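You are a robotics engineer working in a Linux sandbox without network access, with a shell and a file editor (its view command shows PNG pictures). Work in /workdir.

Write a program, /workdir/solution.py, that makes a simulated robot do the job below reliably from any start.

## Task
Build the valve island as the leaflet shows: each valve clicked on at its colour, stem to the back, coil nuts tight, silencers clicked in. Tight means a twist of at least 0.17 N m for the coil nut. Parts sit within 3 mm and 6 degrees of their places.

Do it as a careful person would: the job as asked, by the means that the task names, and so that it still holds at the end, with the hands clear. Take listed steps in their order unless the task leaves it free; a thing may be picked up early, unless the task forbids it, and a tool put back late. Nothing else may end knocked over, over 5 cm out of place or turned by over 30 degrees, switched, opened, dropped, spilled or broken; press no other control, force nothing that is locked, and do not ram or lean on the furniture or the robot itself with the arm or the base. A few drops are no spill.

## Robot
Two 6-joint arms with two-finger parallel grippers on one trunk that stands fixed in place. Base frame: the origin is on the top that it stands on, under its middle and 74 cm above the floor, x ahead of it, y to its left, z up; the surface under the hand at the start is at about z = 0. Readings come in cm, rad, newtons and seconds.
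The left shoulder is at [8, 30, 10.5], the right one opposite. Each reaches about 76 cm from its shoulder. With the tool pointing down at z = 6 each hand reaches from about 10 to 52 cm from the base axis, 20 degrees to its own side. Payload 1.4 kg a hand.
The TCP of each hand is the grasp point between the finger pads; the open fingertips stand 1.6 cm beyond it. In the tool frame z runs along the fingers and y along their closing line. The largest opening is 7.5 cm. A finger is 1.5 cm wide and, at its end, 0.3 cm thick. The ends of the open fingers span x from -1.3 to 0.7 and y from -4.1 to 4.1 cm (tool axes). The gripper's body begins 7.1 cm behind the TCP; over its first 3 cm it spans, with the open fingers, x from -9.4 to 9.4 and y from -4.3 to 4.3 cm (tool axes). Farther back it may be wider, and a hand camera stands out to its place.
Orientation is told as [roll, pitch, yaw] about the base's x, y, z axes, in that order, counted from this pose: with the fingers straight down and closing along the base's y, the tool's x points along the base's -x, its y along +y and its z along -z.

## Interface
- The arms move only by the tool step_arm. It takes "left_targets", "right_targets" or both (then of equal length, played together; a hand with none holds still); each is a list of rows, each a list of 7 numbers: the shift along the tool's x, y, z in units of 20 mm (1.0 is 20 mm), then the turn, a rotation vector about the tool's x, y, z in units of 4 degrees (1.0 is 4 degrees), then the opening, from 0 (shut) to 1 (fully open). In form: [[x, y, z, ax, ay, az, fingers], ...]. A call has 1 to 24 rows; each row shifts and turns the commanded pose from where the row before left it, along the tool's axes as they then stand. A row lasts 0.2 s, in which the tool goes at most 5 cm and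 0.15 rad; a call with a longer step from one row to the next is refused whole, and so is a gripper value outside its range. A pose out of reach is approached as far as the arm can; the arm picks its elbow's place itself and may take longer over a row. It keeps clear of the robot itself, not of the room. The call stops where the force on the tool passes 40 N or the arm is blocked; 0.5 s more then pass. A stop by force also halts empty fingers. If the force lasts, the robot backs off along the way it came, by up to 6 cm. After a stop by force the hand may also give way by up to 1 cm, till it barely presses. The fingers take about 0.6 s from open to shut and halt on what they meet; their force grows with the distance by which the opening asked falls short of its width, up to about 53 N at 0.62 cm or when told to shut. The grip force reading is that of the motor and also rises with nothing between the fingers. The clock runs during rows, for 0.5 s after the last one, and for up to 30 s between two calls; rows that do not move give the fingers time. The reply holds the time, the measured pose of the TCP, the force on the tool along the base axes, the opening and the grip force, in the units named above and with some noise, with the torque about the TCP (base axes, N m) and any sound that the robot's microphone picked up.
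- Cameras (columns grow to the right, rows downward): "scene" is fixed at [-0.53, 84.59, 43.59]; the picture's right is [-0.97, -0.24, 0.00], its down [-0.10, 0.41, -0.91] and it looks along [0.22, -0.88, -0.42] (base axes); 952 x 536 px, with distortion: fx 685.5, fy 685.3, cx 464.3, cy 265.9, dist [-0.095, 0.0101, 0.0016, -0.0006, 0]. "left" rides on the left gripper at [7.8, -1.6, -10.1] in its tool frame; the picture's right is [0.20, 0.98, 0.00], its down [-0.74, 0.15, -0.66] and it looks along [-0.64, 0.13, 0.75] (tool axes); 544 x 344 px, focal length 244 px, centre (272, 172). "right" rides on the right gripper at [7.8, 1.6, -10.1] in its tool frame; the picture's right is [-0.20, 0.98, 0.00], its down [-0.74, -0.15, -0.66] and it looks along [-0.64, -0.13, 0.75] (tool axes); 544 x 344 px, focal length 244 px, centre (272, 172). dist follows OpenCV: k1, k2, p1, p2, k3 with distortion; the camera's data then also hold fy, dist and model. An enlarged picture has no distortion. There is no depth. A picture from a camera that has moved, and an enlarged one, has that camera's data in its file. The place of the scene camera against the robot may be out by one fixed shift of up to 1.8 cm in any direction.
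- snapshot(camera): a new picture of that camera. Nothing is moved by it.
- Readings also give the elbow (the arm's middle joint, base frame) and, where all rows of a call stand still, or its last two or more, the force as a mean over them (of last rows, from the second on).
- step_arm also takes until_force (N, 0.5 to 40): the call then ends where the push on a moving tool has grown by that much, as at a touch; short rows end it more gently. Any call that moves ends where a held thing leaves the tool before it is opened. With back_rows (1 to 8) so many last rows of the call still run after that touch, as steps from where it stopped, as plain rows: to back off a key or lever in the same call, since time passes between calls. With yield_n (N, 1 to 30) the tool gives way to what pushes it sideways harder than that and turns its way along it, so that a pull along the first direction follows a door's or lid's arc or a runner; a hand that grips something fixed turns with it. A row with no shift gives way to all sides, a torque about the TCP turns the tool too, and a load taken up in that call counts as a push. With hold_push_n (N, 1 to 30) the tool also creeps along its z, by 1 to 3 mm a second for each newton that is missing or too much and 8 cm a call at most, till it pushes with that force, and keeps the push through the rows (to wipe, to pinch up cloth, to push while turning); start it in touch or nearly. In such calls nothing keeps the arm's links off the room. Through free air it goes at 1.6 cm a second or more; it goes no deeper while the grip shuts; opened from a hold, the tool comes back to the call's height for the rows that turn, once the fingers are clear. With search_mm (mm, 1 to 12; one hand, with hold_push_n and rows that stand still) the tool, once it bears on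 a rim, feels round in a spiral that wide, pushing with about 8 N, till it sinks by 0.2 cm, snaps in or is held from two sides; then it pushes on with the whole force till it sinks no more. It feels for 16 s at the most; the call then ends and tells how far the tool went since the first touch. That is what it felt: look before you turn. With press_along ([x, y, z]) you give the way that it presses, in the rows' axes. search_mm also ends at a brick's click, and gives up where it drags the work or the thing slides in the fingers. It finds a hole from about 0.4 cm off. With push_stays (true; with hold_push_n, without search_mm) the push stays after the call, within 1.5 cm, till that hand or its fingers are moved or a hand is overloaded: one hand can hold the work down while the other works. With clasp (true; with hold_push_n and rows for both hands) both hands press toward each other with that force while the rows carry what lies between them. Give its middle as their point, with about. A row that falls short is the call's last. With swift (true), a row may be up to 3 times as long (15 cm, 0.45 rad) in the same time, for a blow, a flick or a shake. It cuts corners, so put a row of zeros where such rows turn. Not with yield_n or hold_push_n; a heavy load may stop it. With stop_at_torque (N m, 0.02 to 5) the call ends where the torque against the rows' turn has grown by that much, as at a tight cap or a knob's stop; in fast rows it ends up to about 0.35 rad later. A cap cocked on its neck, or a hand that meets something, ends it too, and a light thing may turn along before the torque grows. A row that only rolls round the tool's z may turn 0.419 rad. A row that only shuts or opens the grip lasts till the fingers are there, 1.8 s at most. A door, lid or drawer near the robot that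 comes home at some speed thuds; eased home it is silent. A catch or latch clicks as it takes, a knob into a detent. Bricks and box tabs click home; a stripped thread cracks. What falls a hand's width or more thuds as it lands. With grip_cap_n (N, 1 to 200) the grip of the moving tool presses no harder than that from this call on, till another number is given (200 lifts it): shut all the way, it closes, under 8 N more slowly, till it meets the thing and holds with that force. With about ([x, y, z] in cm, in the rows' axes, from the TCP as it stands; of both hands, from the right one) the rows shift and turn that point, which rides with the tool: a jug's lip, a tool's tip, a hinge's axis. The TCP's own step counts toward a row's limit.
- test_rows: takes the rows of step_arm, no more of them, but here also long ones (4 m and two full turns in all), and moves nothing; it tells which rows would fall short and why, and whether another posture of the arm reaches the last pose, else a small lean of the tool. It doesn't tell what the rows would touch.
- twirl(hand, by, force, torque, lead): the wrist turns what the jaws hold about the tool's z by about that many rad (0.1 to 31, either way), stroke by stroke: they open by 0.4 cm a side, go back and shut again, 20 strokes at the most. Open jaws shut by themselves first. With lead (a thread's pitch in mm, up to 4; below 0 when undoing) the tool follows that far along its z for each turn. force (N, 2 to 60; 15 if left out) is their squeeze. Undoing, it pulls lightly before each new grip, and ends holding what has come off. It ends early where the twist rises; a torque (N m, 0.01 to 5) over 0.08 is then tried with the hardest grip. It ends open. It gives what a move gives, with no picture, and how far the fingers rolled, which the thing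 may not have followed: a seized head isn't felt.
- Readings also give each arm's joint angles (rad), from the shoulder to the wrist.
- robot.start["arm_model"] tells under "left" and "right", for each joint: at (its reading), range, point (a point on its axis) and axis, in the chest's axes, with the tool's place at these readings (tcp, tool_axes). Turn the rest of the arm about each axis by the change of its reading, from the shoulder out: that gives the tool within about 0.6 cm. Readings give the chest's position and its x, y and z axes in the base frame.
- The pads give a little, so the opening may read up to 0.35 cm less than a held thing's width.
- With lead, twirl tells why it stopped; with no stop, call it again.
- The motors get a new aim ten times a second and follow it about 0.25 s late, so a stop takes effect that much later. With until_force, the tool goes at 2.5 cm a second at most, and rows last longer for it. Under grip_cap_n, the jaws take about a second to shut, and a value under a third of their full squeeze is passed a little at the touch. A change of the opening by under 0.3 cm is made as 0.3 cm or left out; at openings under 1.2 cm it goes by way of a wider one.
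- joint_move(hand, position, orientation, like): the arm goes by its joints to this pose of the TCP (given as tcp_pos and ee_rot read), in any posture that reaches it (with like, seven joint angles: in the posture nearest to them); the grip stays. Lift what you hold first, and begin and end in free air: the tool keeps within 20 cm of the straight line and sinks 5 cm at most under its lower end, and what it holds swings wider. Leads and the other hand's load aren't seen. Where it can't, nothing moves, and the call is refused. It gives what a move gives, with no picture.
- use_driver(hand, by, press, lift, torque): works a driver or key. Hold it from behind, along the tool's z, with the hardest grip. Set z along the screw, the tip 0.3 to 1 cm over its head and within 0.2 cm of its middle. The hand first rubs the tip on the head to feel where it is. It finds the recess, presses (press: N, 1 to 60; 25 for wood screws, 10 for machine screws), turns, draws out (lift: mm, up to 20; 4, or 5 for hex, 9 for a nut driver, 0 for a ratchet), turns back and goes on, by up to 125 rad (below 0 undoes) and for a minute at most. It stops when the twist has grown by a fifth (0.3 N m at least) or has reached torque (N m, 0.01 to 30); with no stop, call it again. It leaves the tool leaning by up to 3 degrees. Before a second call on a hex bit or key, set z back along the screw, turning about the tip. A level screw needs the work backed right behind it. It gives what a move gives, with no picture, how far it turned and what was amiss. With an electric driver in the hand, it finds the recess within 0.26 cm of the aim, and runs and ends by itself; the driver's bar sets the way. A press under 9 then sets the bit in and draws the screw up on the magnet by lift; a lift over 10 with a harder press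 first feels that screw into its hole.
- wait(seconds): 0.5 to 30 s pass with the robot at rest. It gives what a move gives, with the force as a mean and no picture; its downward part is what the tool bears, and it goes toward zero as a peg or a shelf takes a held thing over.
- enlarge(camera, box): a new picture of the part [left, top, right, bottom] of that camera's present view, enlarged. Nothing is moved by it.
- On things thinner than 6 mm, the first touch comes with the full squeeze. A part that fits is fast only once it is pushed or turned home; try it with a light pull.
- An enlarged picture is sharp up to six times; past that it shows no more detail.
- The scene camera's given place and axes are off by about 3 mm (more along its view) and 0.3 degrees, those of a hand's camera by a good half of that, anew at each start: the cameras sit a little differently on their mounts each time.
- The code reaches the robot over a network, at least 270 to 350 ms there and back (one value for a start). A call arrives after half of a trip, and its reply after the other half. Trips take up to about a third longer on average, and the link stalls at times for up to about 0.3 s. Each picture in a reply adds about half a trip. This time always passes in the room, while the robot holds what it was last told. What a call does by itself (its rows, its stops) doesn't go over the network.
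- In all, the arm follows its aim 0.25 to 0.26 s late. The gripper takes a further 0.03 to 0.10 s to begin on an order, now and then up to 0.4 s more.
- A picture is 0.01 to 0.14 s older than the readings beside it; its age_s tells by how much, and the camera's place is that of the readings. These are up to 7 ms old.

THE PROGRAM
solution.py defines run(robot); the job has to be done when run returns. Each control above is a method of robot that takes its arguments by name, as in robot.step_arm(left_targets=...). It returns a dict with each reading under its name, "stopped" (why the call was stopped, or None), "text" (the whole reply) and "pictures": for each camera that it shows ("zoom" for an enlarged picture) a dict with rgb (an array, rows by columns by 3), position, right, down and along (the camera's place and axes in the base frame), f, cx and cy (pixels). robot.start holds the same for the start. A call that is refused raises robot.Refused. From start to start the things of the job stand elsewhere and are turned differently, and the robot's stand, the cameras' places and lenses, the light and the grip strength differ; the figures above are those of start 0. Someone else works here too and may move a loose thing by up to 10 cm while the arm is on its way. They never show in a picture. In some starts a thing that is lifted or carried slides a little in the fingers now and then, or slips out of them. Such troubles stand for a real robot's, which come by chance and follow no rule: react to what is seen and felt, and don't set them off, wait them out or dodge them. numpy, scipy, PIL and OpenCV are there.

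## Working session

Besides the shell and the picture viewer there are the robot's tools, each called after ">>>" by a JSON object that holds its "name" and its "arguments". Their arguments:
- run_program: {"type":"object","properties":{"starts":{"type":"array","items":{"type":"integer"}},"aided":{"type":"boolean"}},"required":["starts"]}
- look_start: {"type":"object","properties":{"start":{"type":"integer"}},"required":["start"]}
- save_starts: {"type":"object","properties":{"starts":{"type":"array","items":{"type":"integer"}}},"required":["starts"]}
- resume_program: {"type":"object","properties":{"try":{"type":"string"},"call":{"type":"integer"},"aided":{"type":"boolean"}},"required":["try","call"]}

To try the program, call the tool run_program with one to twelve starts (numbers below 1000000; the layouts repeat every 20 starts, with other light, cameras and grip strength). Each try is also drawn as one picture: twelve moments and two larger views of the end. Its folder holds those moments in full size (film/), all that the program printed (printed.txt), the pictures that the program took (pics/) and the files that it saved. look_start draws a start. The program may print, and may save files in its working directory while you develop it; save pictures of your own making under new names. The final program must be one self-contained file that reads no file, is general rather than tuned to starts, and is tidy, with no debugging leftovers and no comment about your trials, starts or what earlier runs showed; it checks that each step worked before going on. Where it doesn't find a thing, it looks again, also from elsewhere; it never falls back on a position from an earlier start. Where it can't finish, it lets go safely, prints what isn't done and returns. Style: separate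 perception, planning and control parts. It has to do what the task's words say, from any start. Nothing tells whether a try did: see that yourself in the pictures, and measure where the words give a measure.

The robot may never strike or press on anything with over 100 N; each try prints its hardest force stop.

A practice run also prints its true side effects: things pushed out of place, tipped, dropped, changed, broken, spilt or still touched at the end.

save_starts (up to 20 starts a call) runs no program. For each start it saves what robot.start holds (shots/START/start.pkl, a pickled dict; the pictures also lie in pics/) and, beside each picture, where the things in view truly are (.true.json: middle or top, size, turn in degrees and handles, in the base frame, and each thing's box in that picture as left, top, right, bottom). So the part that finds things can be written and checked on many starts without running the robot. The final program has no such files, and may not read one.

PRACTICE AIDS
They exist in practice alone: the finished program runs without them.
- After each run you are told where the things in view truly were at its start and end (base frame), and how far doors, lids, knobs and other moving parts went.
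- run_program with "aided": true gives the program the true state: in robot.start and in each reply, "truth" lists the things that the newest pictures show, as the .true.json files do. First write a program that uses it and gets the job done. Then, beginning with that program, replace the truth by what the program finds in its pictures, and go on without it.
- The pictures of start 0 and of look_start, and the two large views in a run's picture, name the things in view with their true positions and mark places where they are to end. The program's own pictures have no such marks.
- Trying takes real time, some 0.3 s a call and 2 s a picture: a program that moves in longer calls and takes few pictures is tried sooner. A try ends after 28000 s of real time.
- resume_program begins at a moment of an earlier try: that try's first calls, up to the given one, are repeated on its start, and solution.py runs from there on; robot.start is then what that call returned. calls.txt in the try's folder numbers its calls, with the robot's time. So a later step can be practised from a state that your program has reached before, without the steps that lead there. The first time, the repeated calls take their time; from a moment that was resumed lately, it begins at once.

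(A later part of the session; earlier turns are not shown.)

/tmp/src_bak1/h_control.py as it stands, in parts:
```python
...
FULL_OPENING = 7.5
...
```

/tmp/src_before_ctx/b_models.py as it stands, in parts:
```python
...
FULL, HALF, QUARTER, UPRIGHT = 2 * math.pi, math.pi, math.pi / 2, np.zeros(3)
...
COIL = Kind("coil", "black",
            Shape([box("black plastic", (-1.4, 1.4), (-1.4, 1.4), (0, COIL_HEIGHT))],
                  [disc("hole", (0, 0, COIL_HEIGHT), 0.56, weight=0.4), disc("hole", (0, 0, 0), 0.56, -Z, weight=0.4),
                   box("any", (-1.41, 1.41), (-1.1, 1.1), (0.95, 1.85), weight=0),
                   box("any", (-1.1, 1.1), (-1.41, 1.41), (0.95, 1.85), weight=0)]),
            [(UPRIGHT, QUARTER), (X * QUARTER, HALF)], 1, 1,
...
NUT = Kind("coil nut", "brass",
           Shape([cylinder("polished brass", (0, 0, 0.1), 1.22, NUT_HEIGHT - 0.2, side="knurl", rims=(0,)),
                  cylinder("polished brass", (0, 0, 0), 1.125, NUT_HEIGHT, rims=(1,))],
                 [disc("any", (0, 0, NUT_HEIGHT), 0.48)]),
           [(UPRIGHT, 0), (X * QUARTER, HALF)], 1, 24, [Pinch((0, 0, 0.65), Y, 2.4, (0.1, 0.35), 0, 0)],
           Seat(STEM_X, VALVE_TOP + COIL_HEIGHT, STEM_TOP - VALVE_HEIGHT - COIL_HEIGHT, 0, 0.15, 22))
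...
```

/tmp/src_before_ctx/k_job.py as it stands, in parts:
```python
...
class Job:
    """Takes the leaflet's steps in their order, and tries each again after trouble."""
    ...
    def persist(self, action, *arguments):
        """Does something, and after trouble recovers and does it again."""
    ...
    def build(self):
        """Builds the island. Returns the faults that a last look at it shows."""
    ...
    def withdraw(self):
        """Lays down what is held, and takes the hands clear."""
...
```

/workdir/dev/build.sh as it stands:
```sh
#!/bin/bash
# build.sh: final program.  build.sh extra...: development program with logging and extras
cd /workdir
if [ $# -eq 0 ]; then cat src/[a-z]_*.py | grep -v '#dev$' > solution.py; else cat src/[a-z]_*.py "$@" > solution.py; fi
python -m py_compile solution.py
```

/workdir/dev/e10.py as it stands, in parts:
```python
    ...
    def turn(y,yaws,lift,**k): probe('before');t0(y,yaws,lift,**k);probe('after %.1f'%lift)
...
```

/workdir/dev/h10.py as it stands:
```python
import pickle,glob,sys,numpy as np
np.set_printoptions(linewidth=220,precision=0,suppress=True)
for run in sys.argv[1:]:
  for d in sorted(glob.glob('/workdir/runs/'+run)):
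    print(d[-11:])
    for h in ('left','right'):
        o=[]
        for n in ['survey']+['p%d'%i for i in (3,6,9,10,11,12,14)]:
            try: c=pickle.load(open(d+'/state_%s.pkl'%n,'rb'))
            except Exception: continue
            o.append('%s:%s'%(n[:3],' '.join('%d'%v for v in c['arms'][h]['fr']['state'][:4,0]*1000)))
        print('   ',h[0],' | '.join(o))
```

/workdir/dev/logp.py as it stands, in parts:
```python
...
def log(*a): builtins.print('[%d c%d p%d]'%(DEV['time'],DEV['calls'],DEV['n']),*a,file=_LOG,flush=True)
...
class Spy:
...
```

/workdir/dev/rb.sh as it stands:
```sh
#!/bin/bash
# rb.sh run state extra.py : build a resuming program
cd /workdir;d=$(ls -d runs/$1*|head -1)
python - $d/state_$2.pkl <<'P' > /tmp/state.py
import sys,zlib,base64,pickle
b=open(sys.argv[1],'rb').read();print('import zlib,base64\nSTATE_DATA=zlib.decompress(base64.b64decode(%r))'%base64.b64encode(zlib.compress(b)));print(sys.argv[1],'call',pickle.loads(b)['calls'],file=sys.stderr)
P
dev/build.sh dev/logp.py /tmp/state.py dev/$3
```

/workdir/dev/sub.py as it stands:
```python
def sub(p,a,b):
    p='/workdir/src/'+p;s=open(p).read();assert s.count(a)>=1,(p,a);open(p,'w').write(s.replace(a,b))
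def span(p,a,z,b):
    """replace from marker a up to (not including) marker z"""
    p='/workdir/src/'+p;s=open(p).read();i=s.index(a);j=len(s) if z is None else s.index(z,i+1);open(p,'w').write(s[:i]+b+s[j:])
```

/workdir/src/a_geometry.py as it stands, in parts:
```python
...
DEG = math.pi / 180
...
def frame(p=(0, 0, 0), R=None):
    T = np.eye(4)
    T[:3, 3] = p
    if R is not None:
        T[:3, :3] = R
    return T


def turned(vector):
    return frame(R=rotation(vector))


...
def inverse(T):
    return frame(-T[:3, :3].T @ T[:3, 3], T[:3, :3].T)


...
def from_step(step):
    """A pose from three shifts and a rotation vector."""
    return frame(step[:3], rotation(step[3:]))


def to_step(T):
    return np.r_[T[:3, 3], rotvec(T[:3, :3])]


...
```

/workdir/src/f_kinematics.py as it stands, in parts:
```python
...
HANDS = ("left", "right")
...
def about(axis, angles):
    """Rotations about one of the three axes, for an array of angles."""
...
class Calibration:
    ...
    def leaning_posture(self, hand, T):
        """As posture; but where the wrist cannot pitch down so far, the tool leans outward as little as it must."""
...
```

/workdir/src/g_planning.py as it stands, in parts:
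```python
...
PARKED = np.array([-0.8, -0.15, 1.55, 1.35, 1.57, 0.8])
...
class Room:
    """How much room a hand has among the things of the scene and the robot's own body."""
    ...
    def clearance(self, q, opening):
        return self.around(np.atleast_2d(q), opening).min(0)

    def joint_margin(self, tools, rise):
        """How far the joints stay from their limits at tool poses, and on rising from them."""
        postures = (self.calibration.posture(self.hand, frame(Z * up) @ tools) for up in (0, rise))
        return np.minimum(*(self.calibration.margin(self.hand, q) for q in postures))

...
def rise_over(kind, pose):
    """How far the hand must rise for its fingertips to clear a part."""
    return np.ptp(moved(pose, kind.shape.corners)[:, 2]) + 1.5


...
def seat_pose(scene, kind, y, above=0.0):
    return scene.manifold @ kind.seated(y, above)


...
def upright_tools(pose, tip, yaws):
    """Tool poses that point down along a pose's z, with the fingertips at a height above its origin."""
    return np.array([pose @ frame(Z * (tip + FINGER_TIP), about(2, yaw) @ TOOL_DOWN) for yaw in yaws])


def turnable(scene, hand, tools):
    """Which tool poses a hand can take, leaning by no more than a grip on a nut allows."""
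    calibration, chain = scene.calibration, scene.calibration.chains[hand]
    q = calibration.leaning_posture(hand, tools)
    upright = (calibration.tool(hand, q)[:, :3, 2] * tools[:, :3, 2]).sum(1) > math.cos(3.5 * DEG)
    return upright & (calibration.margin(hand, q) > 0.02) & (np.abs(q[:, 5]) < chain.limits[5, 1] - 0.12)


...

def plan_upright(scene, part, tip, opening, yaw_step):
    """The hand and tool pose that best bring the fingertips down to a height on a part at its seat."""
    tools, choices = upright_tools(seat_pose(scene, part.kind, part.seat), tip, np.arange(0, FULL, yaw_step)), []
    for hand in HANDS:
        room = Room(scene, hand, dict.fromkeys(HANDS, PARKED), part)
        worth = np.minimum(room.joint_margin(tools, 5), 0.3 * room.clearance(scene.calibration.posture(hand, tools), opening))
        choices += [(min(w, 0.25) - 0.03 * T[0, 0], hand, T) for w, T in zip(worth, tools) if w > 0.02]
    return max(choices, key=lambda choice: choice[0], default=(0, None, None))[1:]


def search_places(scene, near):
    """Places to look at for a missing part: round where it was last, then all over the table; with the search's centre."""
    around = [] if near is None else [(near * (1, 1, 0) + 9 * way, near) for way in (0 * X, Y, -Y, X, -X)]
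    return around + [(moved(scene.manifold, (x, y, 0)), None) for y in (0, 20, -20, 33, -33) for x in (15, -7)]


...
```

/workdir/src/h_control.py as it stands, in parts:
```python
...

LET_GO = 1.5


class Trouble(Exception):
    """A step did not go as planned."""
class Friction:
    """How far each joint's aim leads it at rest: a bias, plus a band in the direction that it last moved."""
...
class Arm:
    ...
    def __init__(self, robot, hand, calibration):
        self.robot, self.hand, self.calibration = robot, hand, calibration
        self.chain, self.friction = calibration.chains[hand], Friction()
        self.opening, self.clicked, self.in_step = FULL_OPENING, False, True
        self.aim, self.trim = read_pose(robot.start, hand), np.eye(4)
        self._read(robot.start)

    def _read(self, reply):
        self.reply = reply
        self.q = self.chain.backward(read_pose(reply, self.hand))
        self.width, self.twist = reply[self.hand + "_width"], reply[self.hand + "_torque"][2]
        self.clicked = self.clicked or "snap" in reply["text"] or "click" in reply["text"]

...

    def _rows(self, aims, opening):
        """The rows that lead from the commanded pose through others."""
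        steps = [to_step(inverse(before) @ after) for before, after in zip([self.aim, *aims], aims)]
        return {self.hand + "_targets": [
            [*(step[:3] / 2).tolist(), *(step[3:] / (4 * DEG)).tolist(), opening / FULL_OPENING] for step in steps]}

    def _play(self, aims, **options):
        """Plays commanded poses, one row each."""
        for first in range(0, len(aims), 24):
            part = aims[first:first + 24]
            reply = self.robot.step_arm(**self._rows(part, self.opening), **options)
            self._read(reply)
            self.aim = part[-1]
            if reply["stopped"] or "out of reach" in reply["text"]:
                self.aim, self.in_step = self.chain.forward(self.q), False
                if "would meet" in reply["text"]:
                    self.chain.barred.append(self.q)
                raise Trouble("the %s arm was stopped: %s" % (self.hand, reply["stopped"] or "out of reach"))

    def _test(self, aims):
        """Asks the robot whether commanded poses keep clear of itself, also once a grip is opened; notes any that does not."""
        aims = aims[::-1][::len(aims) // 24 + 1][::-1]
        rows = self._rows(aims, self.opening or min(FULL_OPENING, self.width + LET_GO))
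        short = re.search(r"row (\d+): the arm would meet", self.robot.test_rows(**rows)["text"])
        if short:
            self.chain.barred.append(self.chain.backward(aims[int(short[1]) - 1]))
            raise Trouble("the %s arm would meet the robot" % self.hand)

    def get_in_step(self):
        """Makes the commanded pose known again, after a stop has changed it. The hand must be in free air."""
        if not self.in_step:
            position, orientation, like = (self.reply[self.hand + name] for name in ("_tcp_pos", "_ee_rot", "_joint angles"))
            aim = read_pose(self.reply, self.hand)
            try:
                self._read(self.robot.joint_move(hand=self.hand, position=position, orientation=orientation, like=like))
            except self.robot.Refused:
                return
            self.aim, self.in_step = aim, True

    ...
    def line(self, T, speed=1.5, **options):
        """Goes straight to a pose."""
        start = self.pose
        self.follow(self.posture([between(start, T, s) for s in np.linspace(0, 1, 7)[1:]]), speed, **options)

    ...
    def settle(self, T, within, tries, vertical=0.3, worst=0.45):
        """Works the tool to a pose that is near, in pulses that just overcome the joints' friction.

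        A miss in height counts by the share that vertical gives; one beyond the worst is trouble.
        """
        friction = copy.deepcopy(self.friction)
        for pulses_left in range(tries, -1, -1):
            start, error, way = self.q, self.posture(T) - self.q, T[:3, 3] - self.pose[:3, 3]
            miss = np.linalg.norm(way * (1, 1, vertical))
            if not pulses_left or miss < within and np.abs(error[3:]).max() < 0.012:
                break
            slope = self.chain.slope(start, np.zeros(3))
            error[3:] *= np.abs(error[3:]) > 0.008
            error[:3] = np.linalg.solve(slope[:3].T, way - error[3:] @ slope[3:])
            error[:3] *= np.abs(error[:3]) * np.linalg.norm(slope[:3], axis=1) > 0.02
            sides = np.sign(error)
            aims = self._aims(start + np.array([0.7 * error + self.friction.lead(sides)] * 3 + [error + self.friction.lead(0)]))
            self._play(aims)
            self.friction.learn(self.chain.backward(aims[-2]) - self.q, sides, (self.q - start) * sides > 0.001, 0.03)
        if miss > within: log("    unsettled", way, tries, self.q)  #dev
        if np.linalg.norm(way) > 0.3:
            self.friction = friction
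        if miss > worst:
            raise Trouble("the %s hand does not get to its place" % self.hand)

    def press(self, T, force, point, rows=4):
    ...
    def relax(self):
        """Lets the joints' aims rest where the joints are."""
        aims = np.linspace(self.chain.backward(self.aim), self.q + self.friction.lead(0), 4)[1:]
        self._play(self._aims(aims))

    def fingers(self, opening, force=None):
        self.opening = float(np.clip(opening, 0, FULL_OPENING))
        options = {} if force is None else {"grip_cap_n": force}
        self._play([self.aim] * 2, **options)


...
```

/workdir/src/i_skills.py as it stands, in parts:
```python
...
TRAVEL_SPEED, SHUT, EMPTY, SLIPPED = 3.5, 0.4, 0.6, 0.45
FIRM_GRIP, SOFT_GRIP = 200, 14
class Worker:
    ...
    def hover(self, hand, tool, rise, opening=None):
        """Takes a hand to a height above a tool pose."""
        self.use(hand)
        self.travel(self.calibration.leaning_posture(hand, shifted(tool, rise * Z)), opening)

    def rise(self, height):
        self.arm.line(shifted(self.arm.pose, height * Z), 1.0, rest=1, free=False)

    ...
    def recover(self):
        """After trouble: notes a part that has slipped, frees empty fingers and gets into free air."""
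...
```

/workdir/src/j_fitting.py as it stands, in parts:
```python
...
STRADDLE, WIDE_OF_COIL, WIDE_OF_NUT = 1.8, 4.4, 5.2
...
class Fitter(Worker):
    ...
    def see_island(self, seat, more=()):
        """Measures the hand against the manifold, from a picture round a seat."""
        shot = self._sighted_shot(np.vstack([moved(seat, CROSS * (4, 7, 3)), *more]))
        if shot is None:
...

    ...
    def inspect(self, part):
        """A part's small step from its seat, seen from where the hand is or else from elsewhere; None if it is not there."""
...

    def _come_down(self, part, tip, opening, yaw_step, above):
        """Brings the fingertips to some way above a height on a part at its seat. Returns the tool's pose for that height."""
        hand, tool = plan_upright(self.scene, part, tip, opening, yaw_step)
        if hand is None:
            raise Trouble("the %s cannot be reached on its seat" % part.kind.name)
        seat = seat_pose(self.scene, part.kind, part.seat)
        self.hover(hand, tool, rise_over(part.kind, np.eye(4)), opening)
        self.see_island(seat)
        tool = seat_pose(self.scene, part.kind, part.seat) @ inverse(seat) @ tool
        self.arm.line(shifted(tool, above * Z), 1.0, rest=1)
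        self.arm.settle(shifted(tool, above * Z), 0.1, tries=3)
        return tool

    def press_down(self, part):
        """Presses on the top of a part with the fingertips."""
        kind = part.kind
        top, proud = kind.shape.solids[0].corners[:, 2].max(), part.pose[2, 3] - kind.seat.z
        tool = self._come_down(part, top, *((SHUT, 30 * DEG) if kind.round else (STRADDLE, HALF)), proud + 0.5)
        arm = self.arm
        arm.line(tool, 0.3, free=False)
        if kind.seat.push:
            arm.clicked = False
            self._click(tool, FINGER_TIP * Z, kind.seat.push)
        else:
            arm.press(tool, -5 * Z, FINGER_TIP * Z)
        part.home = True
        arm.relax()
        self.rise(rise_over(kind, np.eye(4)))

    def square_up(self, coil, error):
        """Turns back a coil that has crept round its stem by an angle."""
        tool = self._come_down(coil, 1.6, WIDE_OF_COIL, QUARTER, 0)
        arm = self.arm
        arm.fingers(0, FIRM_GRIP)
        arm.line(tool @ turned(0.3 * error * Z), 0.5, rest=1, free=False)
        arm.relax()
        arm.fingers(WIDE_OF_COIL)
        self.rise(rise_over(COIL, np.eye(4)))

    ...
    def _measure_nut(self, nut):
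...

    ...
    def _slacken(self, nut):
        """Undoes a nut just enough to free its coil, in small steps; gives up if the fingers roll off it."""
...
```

```bash
cd /workdir; cp -r src /tmp/src_ctx2; cat dev/sub.py; cd dev; python - <<'E'
from sub import *
sub('h_control.py','LET_GO = 1.5\n','LET_GO = 1.5\nROW_UNITS, ROW_GRAIN = np.repeat([2.0, 4 * DEG], 3), 0.005\n')
span('h_control.py','    def _rows(self','    def _play(','''    def _rows(self, aims, opening):
        """The rows that lead from the commanded pose through others, rounded as the robot rounds them; and their end."""
        aim, rows = self.aim, []
        for T in aims:
            row = np.rint(to_step(inverse(aim) @ T) / ROW_UNITS / ROW_GRAIN) * ROW_GRAIN
            aim = aim @ from_step(row * ROW_UNITS)
            rows.append([*row.tolist(), opening / FULL_OPENING])
        return {self.hand + "_targets": rows}, aim

''')
sub('h_control.py','''            part = aims[first:first + 24]
            reply = self.robot.step_arm(**self._rows(part, self.opening), **options)
            self._read(reply)
            self.aim = part[-1]
''','''            rows, end = self._rows(aims[first:first + 24], self.opening)
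            reply = self.robot.step_arm(**rows, **options)
            self._read(reply)
            self.aim = end
''')
sub('h_control.py','rows = self._rows(aims, self.opening or','rows, _ = self._rows(aims, self.opening or')
sub('h_control.py','FULL_OPENING, False, True','FULL_OPENING, False, False')
sub('h_control.py','''"""Makes the commanded pose known again, after a stop has changed it. The hand must be in free air."""''','''"""Makes the commanded pose known, as it is not at first or after a stop. The hand must be in free air."""''')
sub('h_control.py','''        if miss > worst:
''','''        if miss > worst:
            self.friction, self.in_step = Friction(), False
''')
span('g_planning.py','def plan_upright(','def search_places','''def plan_upright(scene, part, tip, opening, yaw_step, turn):
    """The hand and tool pose that best bring the fingertips to a height on a seated part; also if that is turned."""
    seat, choices = seat_pose(scene, part.kind, part.seat), []
    tools, starts = (upright_tools(seat, tip, np.arange(0, FULL, yaw_step) + yaw) for yaw in (0, turn))
    for hand in HANDS:
        room = Room(scene, hand, dict.fromkeys(HANDS, PARKED), part)
        clear = np.minimum(*(room.clearance(scene.calibration.leaning_posture(hand, T), opening) for T in (tools, starts)))
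        worth = np.minimum(room.joint_margin(tools, 5), 0.25) + 0.3 * np.minimum(clear, 0.8) - 0.03 * tools[:, 0, 0]
        usable = turnable(scene, hand, tools) & turnable(scene, hand, starts) & (clear > 0.07)
        choices += [(w, hand, T) for w, T in zip(worth[usable], tools[usable])]
    return max(choices, key=lambda choice: choice[0], default=(0, None, None))[1:]


''')
span('j_fitting.py','    def _come_down(','    def press_down','''    def _come_down(self, part, tip, above, opening, yaw_step, turn=0.0):
        """Brings the fingertips to some way above a height on a seated part, which may be turned on its seat.

        Returns the tool's pose for that height and no turn.
        """
        hand, tool = plan_upright(self.scene, part, tip, opening, yaw_step, turn)
        if hand is None:
            raise Trouble("the %s cannot be reached on its seat" % part.kind.name)
        seat, approach = seat_pose(self.scene, part.kind, part.seat), frame(-above * Z, about(2, -turn))
        self.hover(hand, tool @ approach, rise_over(part.kind, np.eye(4)) - above, opening)
        self.see_island(seat)
        tool = seat_pose(self.scene, part.kind, part.seat) @ inverse(seat) @ tool
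        self.arm.line(tool @ approach, 1.0, rest=1)
        self.arm.settle(tool @ approach, 0.1, tries=3)
        return tool

''')
sub('j_fitting.py','self._come_down(part, top, *((SHUT, 30 * DEG) if kind.round else (STRADDLE, HALF)), proud + 0.5)','self._come_down(part, top, proud + 0.5, *((SHUT, 30 * DEG) if kind.round else (STRADDLE, HALF)))')
sub('j_fitting.py','''        tool = self._come_down(coil, 1.6, WIDE_OF_COIL, QUARTER, 0)
        arm = self.arm
        arm.fingers(0, FIRM_GRIP)
        arm.line(tool @ turned(0.3 * error * Z), 0.5, rest=1, free=False)
''','''        tool = self._come_down(coil, 1.6, 0, WIDE_OF_COIL, QUARTER, error)
        arm = self.arm
        arm.fingers(0, FIRM_GRIP)
        arm.line(tool, 0.5, rest=1, free=False)
''')
E
grep -n "hover(hand, tool" ../src/j_fitting.py; grep -n "def rise_over" -A3 ../src/g_planning.py
```

```text
def sub(p,a,b):
    p='/workdir/src/'+p;s=open(p).read();assert s.count(a)>=1,(p,a);open(p,'w').write(s.replace(a,b))
def span(p,a,z,b):
    """replace from marker a up to (not including) marker z"""
    p='/workdir/src/'+p;s=open(p).read();i=s.index(a);j=len(s) if z is None else s.index(z,i+1);open(p,'w').write(s[:i]+b+s[j:])
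194:        self.hover(hand, tool @ approach, rise_over(part.kind, np.eye(4)) - above, opening)
189:def rise_over(kind, pose):
190-    """How far the hand must rise for its fingertips to clear a part."""
191-    return np.ptp(moved(pose, kind.shape.corners)[:, 2]) + 1.5
192-
```

```bash
cd /workdir/dev; sed -i 's/rise_over(part.kind, np.eye(4)) - above, opening)/rise_over(part.kind, np.eye(4)), opening)/' ../src/j_fitting.py; cat > e17.py <<'E'
def run(robot):
    j=Job(Spy(robot));w=j.fitter;sc=w.scene
    for a in w.arms.values(): a.in_step=False;a.friction=Friction()
    nut=[p for p in sc.parts if p.kind is NUT and p.mounted][-1];coil=next(p for p in sc.parts if p.kind is COIL and p.seat==nut.seat)
    nut.firm=False;w.gauges[nut]
    try:
        w._slacken(nut);w._measure_nut(nut);log('coil',w.inspect(coil))
        tool=w._come_down(coil,1.6,0,WIDE_OF_COIL,QUARTER,-25*DEG)@np.eye(4);arm=w.arm
        arm.line(tool,0.5,rest=1);arm.fingers(0,FIRM_GRIP);arm.line(tool@turned(25*DEG*Z),0.5,rest=1,free=False);arm.relax();arm.fingers(WIDE_OF_COIL);w.rise(4.3)
        log('coil',w.inspect(coil))
    except Trouble as t: log('T',t);w.recover()
    j.persist(j.install,NUT,[nut.seat])
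    log('DONE');log(j.build());j.withdraw()
E
./rb.sh 041_start29 p11 e17.py
```

```text
runs/041_start29/state_p11.pkl call 706
```

>>> {"name": "resume_program", "arguments": {"try": "041_start29", "call": 706, "aided": true}}

```text
start 29: the program ran to its end; ended at 2347 s after 366 calls; force stops 0; side effects: none; picture: runs/051_start29/film.png
truly, at the start (base frame, cm): black gasket middle [48.2, 8.8, 1.6], turned -90.0 degrees; black gasket middle [48.2, 2.8, 1.6], turned -90.0 degrees; solenoid coil middle [23.2, -22.2, 1.4], turned -114.0 degrees; black gasket middle [48.2, -3.2, 1.6], turned -90.0 degrees; solenoid coil middle [28.8, -21.6, 1.4], turned -100.0 degrees; red valve middle [40.6, -5.2, 1.6], turned 167.0 degrees; coil nut middle [15.4, 16.1, 0.7], turned -77.0 degrees; yellow valve middle [38.4, 13.8, 1.6], turned 97.0 degrees; coil nut middle [24.3, 23.6, 0.7], turned -73.0 degrees; blue valve middle [41.5, 3.9, 1.6], turned -55.0 degrees; coil nut middle [40.1, 27.5, 0.7], turned -48.0 degrees; silencer middle [48.2, -9.2, 2.9], turned -90.0 degrees; silencer middle [43.5, -14.8, 0.9], turned -130.0 degrees; valve ball middle [43.7, 36.0, 2.1], turned -90.0 degrees; valve ball middle [43.7, 40.4, 2.1], turned -90.0 degrees; red gasket middle [43.7, 45.4, 1.6], turned -90.0 degrees
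truly, at the end (base frame, cm): black gasket middle [29.2, 3.6, 2.8], turned -90.0 degrees; solenoid coil middle [30.2, 3.6, 7.4], turned -91.0 degrees; black gasket middle [29.2, -2.2, 2.8], turned -91.0 degrees; solenoid coil middle [30.2, -8.0, 7.4], turned -90.0 degrees; black gasket middle [29.2, -8.0, 2.8], turned -90.0 degrees; solenoid coil middle [30.2, -2.2, 7.4], turned -92.0 degrees; red valve middle [29.2, 3.6, 6.4], turned -91.0 degrees; coil nut middle [30.2, -8.0, 9.4], turned -160.0 degrees; yellow valve middle [29.2, -2.2, 6.4], turned -91.0 degrees; coil nut middle [30.2, 3.6, 9.5], turned -130.0 degrees; blue valve middle [29.2, -8.0, 6.4], turned -91.0 degrees; coil nut middle [30.2, -2.2, 9.5], turned -38.0 degrees; silencer middle [29.2, 8.6, 3.7], turned -108.0 degrees; silencer middle [29.2, -13.0, 3.7], turned -58.0 degrees; baffle nut middle [25.7, -52.0, 9.4], turned -90.0 degrees; filter bowl middle [25.7, -52.0, 8.2], turned -90.0 degrees
```

```bash
cd /workdir; grep -vE "twist|slack " runs/051_start29/log.txt | cut -c1-200 | head -90; python dev/h10.py '051*'; cat runs/051_start29/printed.txt
```

```text
[1658 c757 p105]   off seat coil nut q 0.84 0.84 share 1.00 [-0.01  0.03  0.13 -0.51 -0.04  0.01] TRUTH [30.2, -2.2, 9.5] yaw 64.0 tilt 0 err [0.07 0.   0.08]
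[1658 c758 p106]   off seat coil q 0.53 0.54 share 0.51 [ 0.02  0.05 -0.07 -0.1   0.18  1.41] TRUTH [30.2, -2.2, 7.4] yaw -88.0 tilt 0 err [ 0.11  0.01 -0.07]
[1664 c762 p108]   off seat coil q 0.88 0.89 share 0.60 [-0.03  0.06 -0.11  0.13  0.26  1.37] TRUTH [30.2, -2.2, 7.4] yaw -88.0 tilt 0 err [ 0.08  0.03 -0.11]
[1664 c762 p108] coil [-0.03  0.06 -0.11  0.    0.    0.02]
[1696 c775 p110]   off seat coil q 0.54 0.57 share 0.46 [  0.03   0.02  -0.19  -0.24   0.14 -22.8 ] TRUTH [30.2, -2.1, 7.4] yaw -113.0 tilt 0 err [ 0.12 -0.1  -0.19]
[1702 c779 p112]   off seat coil q 0.82 0.82 share 0.50 [ -0.05   0.03  -0.11  -0.24  -0.13 -22.3 ] TRUTH [30.2, -2.1, 7.4] yaw -113.0 tilt 0 err [ 0.05 -0.08 -0.11]
[1702 c779 p112] coil [-0.05  0.03 -0.11 -0.   -0.   -0.39]
[1702 c780 p113]   off seat coil nut q 0.79 0.79 share 1.00 [-0.02  0.05 -0.04 -0.78  0.45  0.01] TRUTH [30.2, -2.2, 9.5] yaw 64.0 tilt 0 err [ 0.1   0.04 -0.09]
[1745 c797 p114] tighten right 82 True [0.   0.   0.3  0.41] 6.405986459448802
[1745 c798 p115]   off seat coil nut q 0.80 0.80 share 1.00 [ 0.01  0.    0.   -0.47 -0.22  0.  ] TRUTH [30.2, -2.2, 9.4] yaw -38.0 tilt 0 err [ 0.11 -0.    0.05]
[1745 c799 p116]   off seat coil q 0.64 0.29 share 0.49 [  0.08   0.07  -0.26   0.04   0.07 -23.62] TRUTH [30.2, -2.1, 7.4] yaw -114.0 tilt 0 err [ 0.19 -0.03 -0.26]
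[1830 c857 p118] TROUBLE a coil has turned on its stem
[1830 c858 p119]   off seat coil nut q 0.81 0.81 share 1.00 [ 0.    0.01  0.1   0.04 -0.04 -0.  ] TRUTH [30.2, -2.2, 9.5] yaw 63.0 tilt 1 err [0.11 0.01 0.05]
[1867 c874 p120] tighten right 82 True [0.   0.   0.33 0.36] 6.493521678149358
[1867 c875 p121]   off seat coil nut q 0.79 0.79 share 1.00 [ 0.02 -0.01 -0.01 -0.15 -0.06 -0.01] TRUTH [30.2, -2.2, 9.5] yaw -38.0 tilt 0 err [ 0.13 -0.01 -0.06]
[1867 c876 p122]   off seat coil q 0.52 0.54 share 0.46 [ 0.06 -0.01  0.    1.12 -0.37 -0.2 ] TRUTH [30.2, -2.2, 7.4] yaw -92.0 tilt 0 err [ 0.15 -0.04  0.  ]
[1872 c880 p124]   off seat coil q 0.80 0.79 share 0.49 [ 0.05  0.04 -0.14 -0.92 -0.06 -1.46] TRUTH [30.2, -2.2, 7.4] yaw -92.0 tilt 0 err [ 0.15  0.06 -0.14]
[1872 c880 p124] DONE
[1872 c880 p124] STATE survey
[1881 c883 p125] take coil nut right shift [0.17 0.16 0.01] tilt 0 open 4.4 q 0.73 TRUTH [15.4, 16.1, 0.7] yaw -77.0 tilt 0 err [ 0.05  0.12 -0.04] -> -5.8
[1889 c889 p125]   at grasp [-0.04 -0.06 -0.08] width 2.12 2.4 57.5
[1891 c890 p125]    STOPPED step_arm stopped in row 8 (right hand): the held thing left the tool; the commanded pose is now the measured one
[1891 c890 p125] TROUBLE the right arm was stopped: stopped in row 8 (right hand): the held thing left the tool; the commanded pose is now the measured one
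[1897 c895 p126] find coil nut [15.46 16.22  0.  ] 1 0
[1902 c898 p127] leaning 0.80 0.87 [0.52 0.81 4.2 ]
[1902 c898 p127] take coil nut right shift [-0.2   0.2   0.02] tilt 7 open 4.4 q 0.80 TRUTH [15.4, 15.8, 0.7] yaw -83.0 tilt 0 err [-0.08  0.4  -0.03] -> -5.8
[1912 c905 p127]   at grasp [ 0.04  0.21 -0.06] width 2.11 2.4 57.8
[1915 c907 p128]   grip q 0.90 share 0.95 [ 0.33 -0.02 -0.34  0.17  0.26 -0.01]
[1920 c910 p129]   grip q 0.90 share 0.96 [ 0.02  0.01 -0.04  0.01  0.56  0.  ]
[1928 c915 p130]   grip q 0.91 share 0.96 [ 0.    0.01 -0.01  0.18  0.17 -0.02]
[1928 c915 p130]   over [-0.04 -0.    1.27 -0.36 -0.27  0.  ] TRUTH [30.2, -8.0, 10.7] yaw -142.0 tilt 1 err [0.07 0.03 0.02]
[1933 c917 p130]   entered [ 0.04 -0.06  0.51 -0.12 -0.28 -0.  ] [0.3, 0.9, 9.8]
[1940 c921 p131]   grip q 0.87 share 0.96 [-0.02 -0.    0.01 -0.33  0.68  0.05]
[1940 c921 p131]   started 31 [-0.05 -0.11  0.58] TRUTH [30.2, -8.1, 10.0] yaw 132.0 tilt 1 err [ 0.03 -0.03  0.03]
[1946 c925 p132]   off seat coil nut q 0.75 0.75 share 1.00 [ 0.   -0.01  0.58  0.39 -0.31  0.01] TRUTH [30.2, -8.1, 10.0] yaw 132.0 tilt 0 err [0.08 0.08 0.03]
[2217 c999 p133] tighten right 82 True [0.   0.   0.31 0.4 ] 6.254789263511488
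[2217 c1000 p134]   off seat coil nut q 0.83 0.83 share 1.00 [-0.01 -0.01  0.06  0.   -0.22 -0.02] TRUTH [30.2, -8.0, 9.4] yaw -160.0 tilt 0 err [ 0.06 -0.02  0.11]
[2217 c1001 p135]   off seat coil q 0.76 0.77 share 0.46 [ 0.01 -0.   -0.05 -0.9  -0.4  -0.21] TRUTH [30.2, -8.0, 7.4] yaw -90.0 tilt 0 err [ 0.07  0.01 -0.05]
[2217 c1001 p135] STATE p12
[2225 c1004 p136] take silencer right shift [ 0.33 -0.29 -0.03] tilt 22 open 3.8 q 0.81 TRUTH [48.2, -9.2, 2.9] yaw -90.0 tilt 0 err [ 0.24 -0.18 -0.03] -> 10.85
[2233 c1009 p136]   at grasp [-0.09 -0.02 -0.09] width 1.66 1.8 58.0
[2236 c1011 p137]   grip q 0.63 share 0.95 [-0.09 -0.01 -0.15  0.24 -1.37 -0.09]
[2242 c1014 p138]   grip q 0.89 share 0.95 [ 0.04  0.   -0.08  0.03 -0.41 -0.02]
[2250 c1018 p138]     unsettled [0.06 0.19 0.2 ] 3 [1.04 0.64 1.17 1.18 1.85 1.01]
[2250 c1019 p139]   grip q 0.88 share 0.95 [ 0.02  0.   -0.03 -0.17  0.13  0.06]
[2250 c1019 p139]   over [ 0.03 -0.25  1.5  -0.25  0.31  0.  ] TRUTH [29.1, 8.5, 5.1] yaw -108.0 tilt 2 err [ 0.16 -0.09  0.1 ]
[2256 c1022 p139]   entered [ 0.    0.25  1.4   0.53  0.13 -0.  ] [-0.2, -1.3, 7.8]
[2260 c1025 p140]   grip q 0.88 share 0.95 [ 0.01  0.   -0.02  0.15 -0.36 -0.06]
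[2267 c1030 p141]   grip q 0.87 share 0.95 [ 0.01 -0.   -0.01  0.01  0.08 -0.  ]
[2267 c1030 p141]   over [ 0.04 -0.03  1.62 -0.22 -0.06  0.  ] TRUTH [29.3, 8.7, 5.2] yaw -108.0 tilt 2 err [ 0.03 -0.08  0.12]
[2272 c1032 p141]   entered [ 0.   -0.12  0.18 -0.73  0.05  0.  ] [0.5, 0.2, 2.8]
[2274 c1033 p141]    push 10 [-0.07 -0.09  0.04] [0.1, 1.8, 12.8] False
[2276 c1034 p141]    TEXT heard: snap
[2276 c1034 p141]    push 13 [-0.14 -0.12 -0.11] [0.3, 1.8, 16.7] True
[2283 c1038 p142]   off seat silencer q 0.90 0.91 share 0.96 [ 0.05 -0.04  0.    0.53 -0.75 -0.18] TRUTH [29.2, 8.6, 3.7] yaw -108.0 tilt 0 err [ 0.11 -0.01  0.  ]
[2283 c1038 p142] STATE p13
[2292 c1042 p143] take silencer right shift [ 0.13 -0.29 -0.11] tilt 45 open 3.8 q 0.74 TRUTH [43.5, -14.8, 0.9] yaw -130.0 tilt 91 err [ 0.01 -0.24 -0.09] -> -10.85
[2298 c1047 p143]   at grasp [0.11 0.05 0.05] width 1.64 1.8 58.0
[2301 c1049 p144]   grip q 0.64 share 0.94 [-0.02 -0.03  0.02 -0.18 -0.19 -0.21]
[2311 c1053 p145]   grip q 0.84 share 0.94 [ 0.    0.    0.05 -0.1   0.28 -0.1 ]
[2315 c1056 p146]   grip q 0.84 share 0.94 [ 0.    0.01  0.03 -0.01 -0.03 -0.01]
[2315 c1056 p146]   over [-0.06  0.09  1.72  0.02  0.41 -0.  ] TRUTH [29.3, -12.9, 5.5] yaw -58.0 tilt 1 err [-0.02 -0.07 -0.08]
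[2323 c1060 p146]   entered [ 0.05 -0.04  0.49 -0.16 -0.28 -0.  ] [-1.5, 2.2, 2.7]
[2325 c1061 p146]    push 10 [ 0.07 -0.09 -0.19] [-0.6, 0.6, 12.2] False
[2326 c1062 p146]    push 13 [ 0.06 -0.08 -0.24] [0.8, 0.2, 14.4] False
[2328 c1063 p146]    TEXT heard: snap
[2328 c1063 p146]    push 16 [ 0.1  -0.15 -0.36] [0.6, 0.9, 16.9] True
[2334 c1067 p147]   off seat silencer q 0.78 0.80 share 1.00 [-0.02  0.04 -0.05 -0.1   0.55 -0.  ] TRUTH [29.2, -13.0, 3.7] yaw -58.0 tilt 0 err [ 0.03  0.   -0.05]
[2334 c1067 p147] STATE p14
[2340 c1070 p148]   off seat coil q 0.78 0.86 share 0.57 [ 0.23  0.03 -0.23 -0.65 -1.17 -1.09] TRUTH [30.2, 3.6, 7.4] yaw -91.0 tilt 0 err [ 0.28  0.05 -0.23]
[2340 c1070 p148]   off seat coil q 0.72 0.81 share 0.60 [ 0.29 -0.26 -0.33  0.62  1.28  0.  ] TRUTH [30.2, -8.0, 7.4] yaw -90.0 tilt 0 err [ 0.36 -0.28 -0.33]
[2340 c1070 p148]   off seat coil q 0.71 0.81 share 0.54 [ 0.33 -0.12 -0.2  -0.43 -2.24 -1.2 ] TRUTH [30.2, -2.2, 7.4] yaw -92.0 tilt 0 err [ 0.33 -0.1  -0.2 ]
[2340 c1070 p148]   off seat red valve q 0.75 0.73 share 0.62 [ 0.05 -0.02 -0.02 -0.22 -0.96 -0.65] TRUTH [29.2, 3.6, 6.4] yaw -91.0 tilt 0 err [ 0.07 -0.   -0.07]
[2340 c1070 p148]   off seat yellow valve q 0.74 0.77 share 0.63 [ 0.04 -0.01  0.05 -0.01 -1.03 -0.51] TRUTH [29.2, -2.2, 6.4] yaw -91.0 tilt 0 err [ 0.04  0.   -0.  ]
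[2340 c1070 p148]   off seat coil nut q 0.86 0.85 share 1.00 [-0.   -0.02  0.02 -0.11  0.02  0.01] TRUTH [30.2, 3.6, 9.5] yaw -130.0 tilt 0 err [ 0.08 -0.01 -0.03]
[2340 c1070 p148]   off seat coil nut q 0.80 0.80 share 0.90 [-0.01 -0.    0.07 -0.37  0.13  0.02] TRUTH [30.2, -2.2, 9.5] yaw -38.0 tilt 0 err [0.05 0.   0.02]
[2340 c1070 p148]   off seat silencer q 0.84 0.86 share 0.93 [ 0.02 -0.01  0.04 -0.36 -0.2  -0.04] TRUTH [29.2, -13.0, 3.7] yaw -58.0 tilt 0 err [ 0.04 -0.03  0.04]
[2340 c1070 p148]   off seat silencer q 0.87 0.90 share 0.95 [ 0.03 -0.02  0.03  0.44 -0.16 -0.01] TRUTH [29.2, 8.6, 3.7] yaw -108.0 tilt 0 err [0.12 0.01 0.02]
[2340 c1070 p148]   off seat blue valve q 0.65 0.67 share 0.68 [ 0.02 -0.02  0.07  0.29  0.21 -0.65] TRUTH [29.2, -8.0, 6.4] yaw -91.0 tilt 0 err [ 0.07 -0.04  0.02]
[2340 c1070 p148]   off seat coil nut q 0.86 0.86 share 1.00 [-0.01 -0.01  0.04 -0.05  0.35  0.  ] TRUTH [30.2, -8.0, 9.4] yaw -160.0 tilt 0 err [ 0.03 -0.01  0.09]
[2340 c1070 p148] []
051_start29
    l sur:0 0 0 0 | p12:0 0 0 0 | p14:0 0 0 0
    r sur:0 0 -4 0 | p12:3 3 1 0 | p14:-2 -6 -1 0
```

```bash
cd /workdir; dev/build.sh dev/logp.py; df -h /workdir | tail -1; du -sh runs
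```

```text
/dev/vda        252G  6.3G   75G   8% /
4.8G	runs
```

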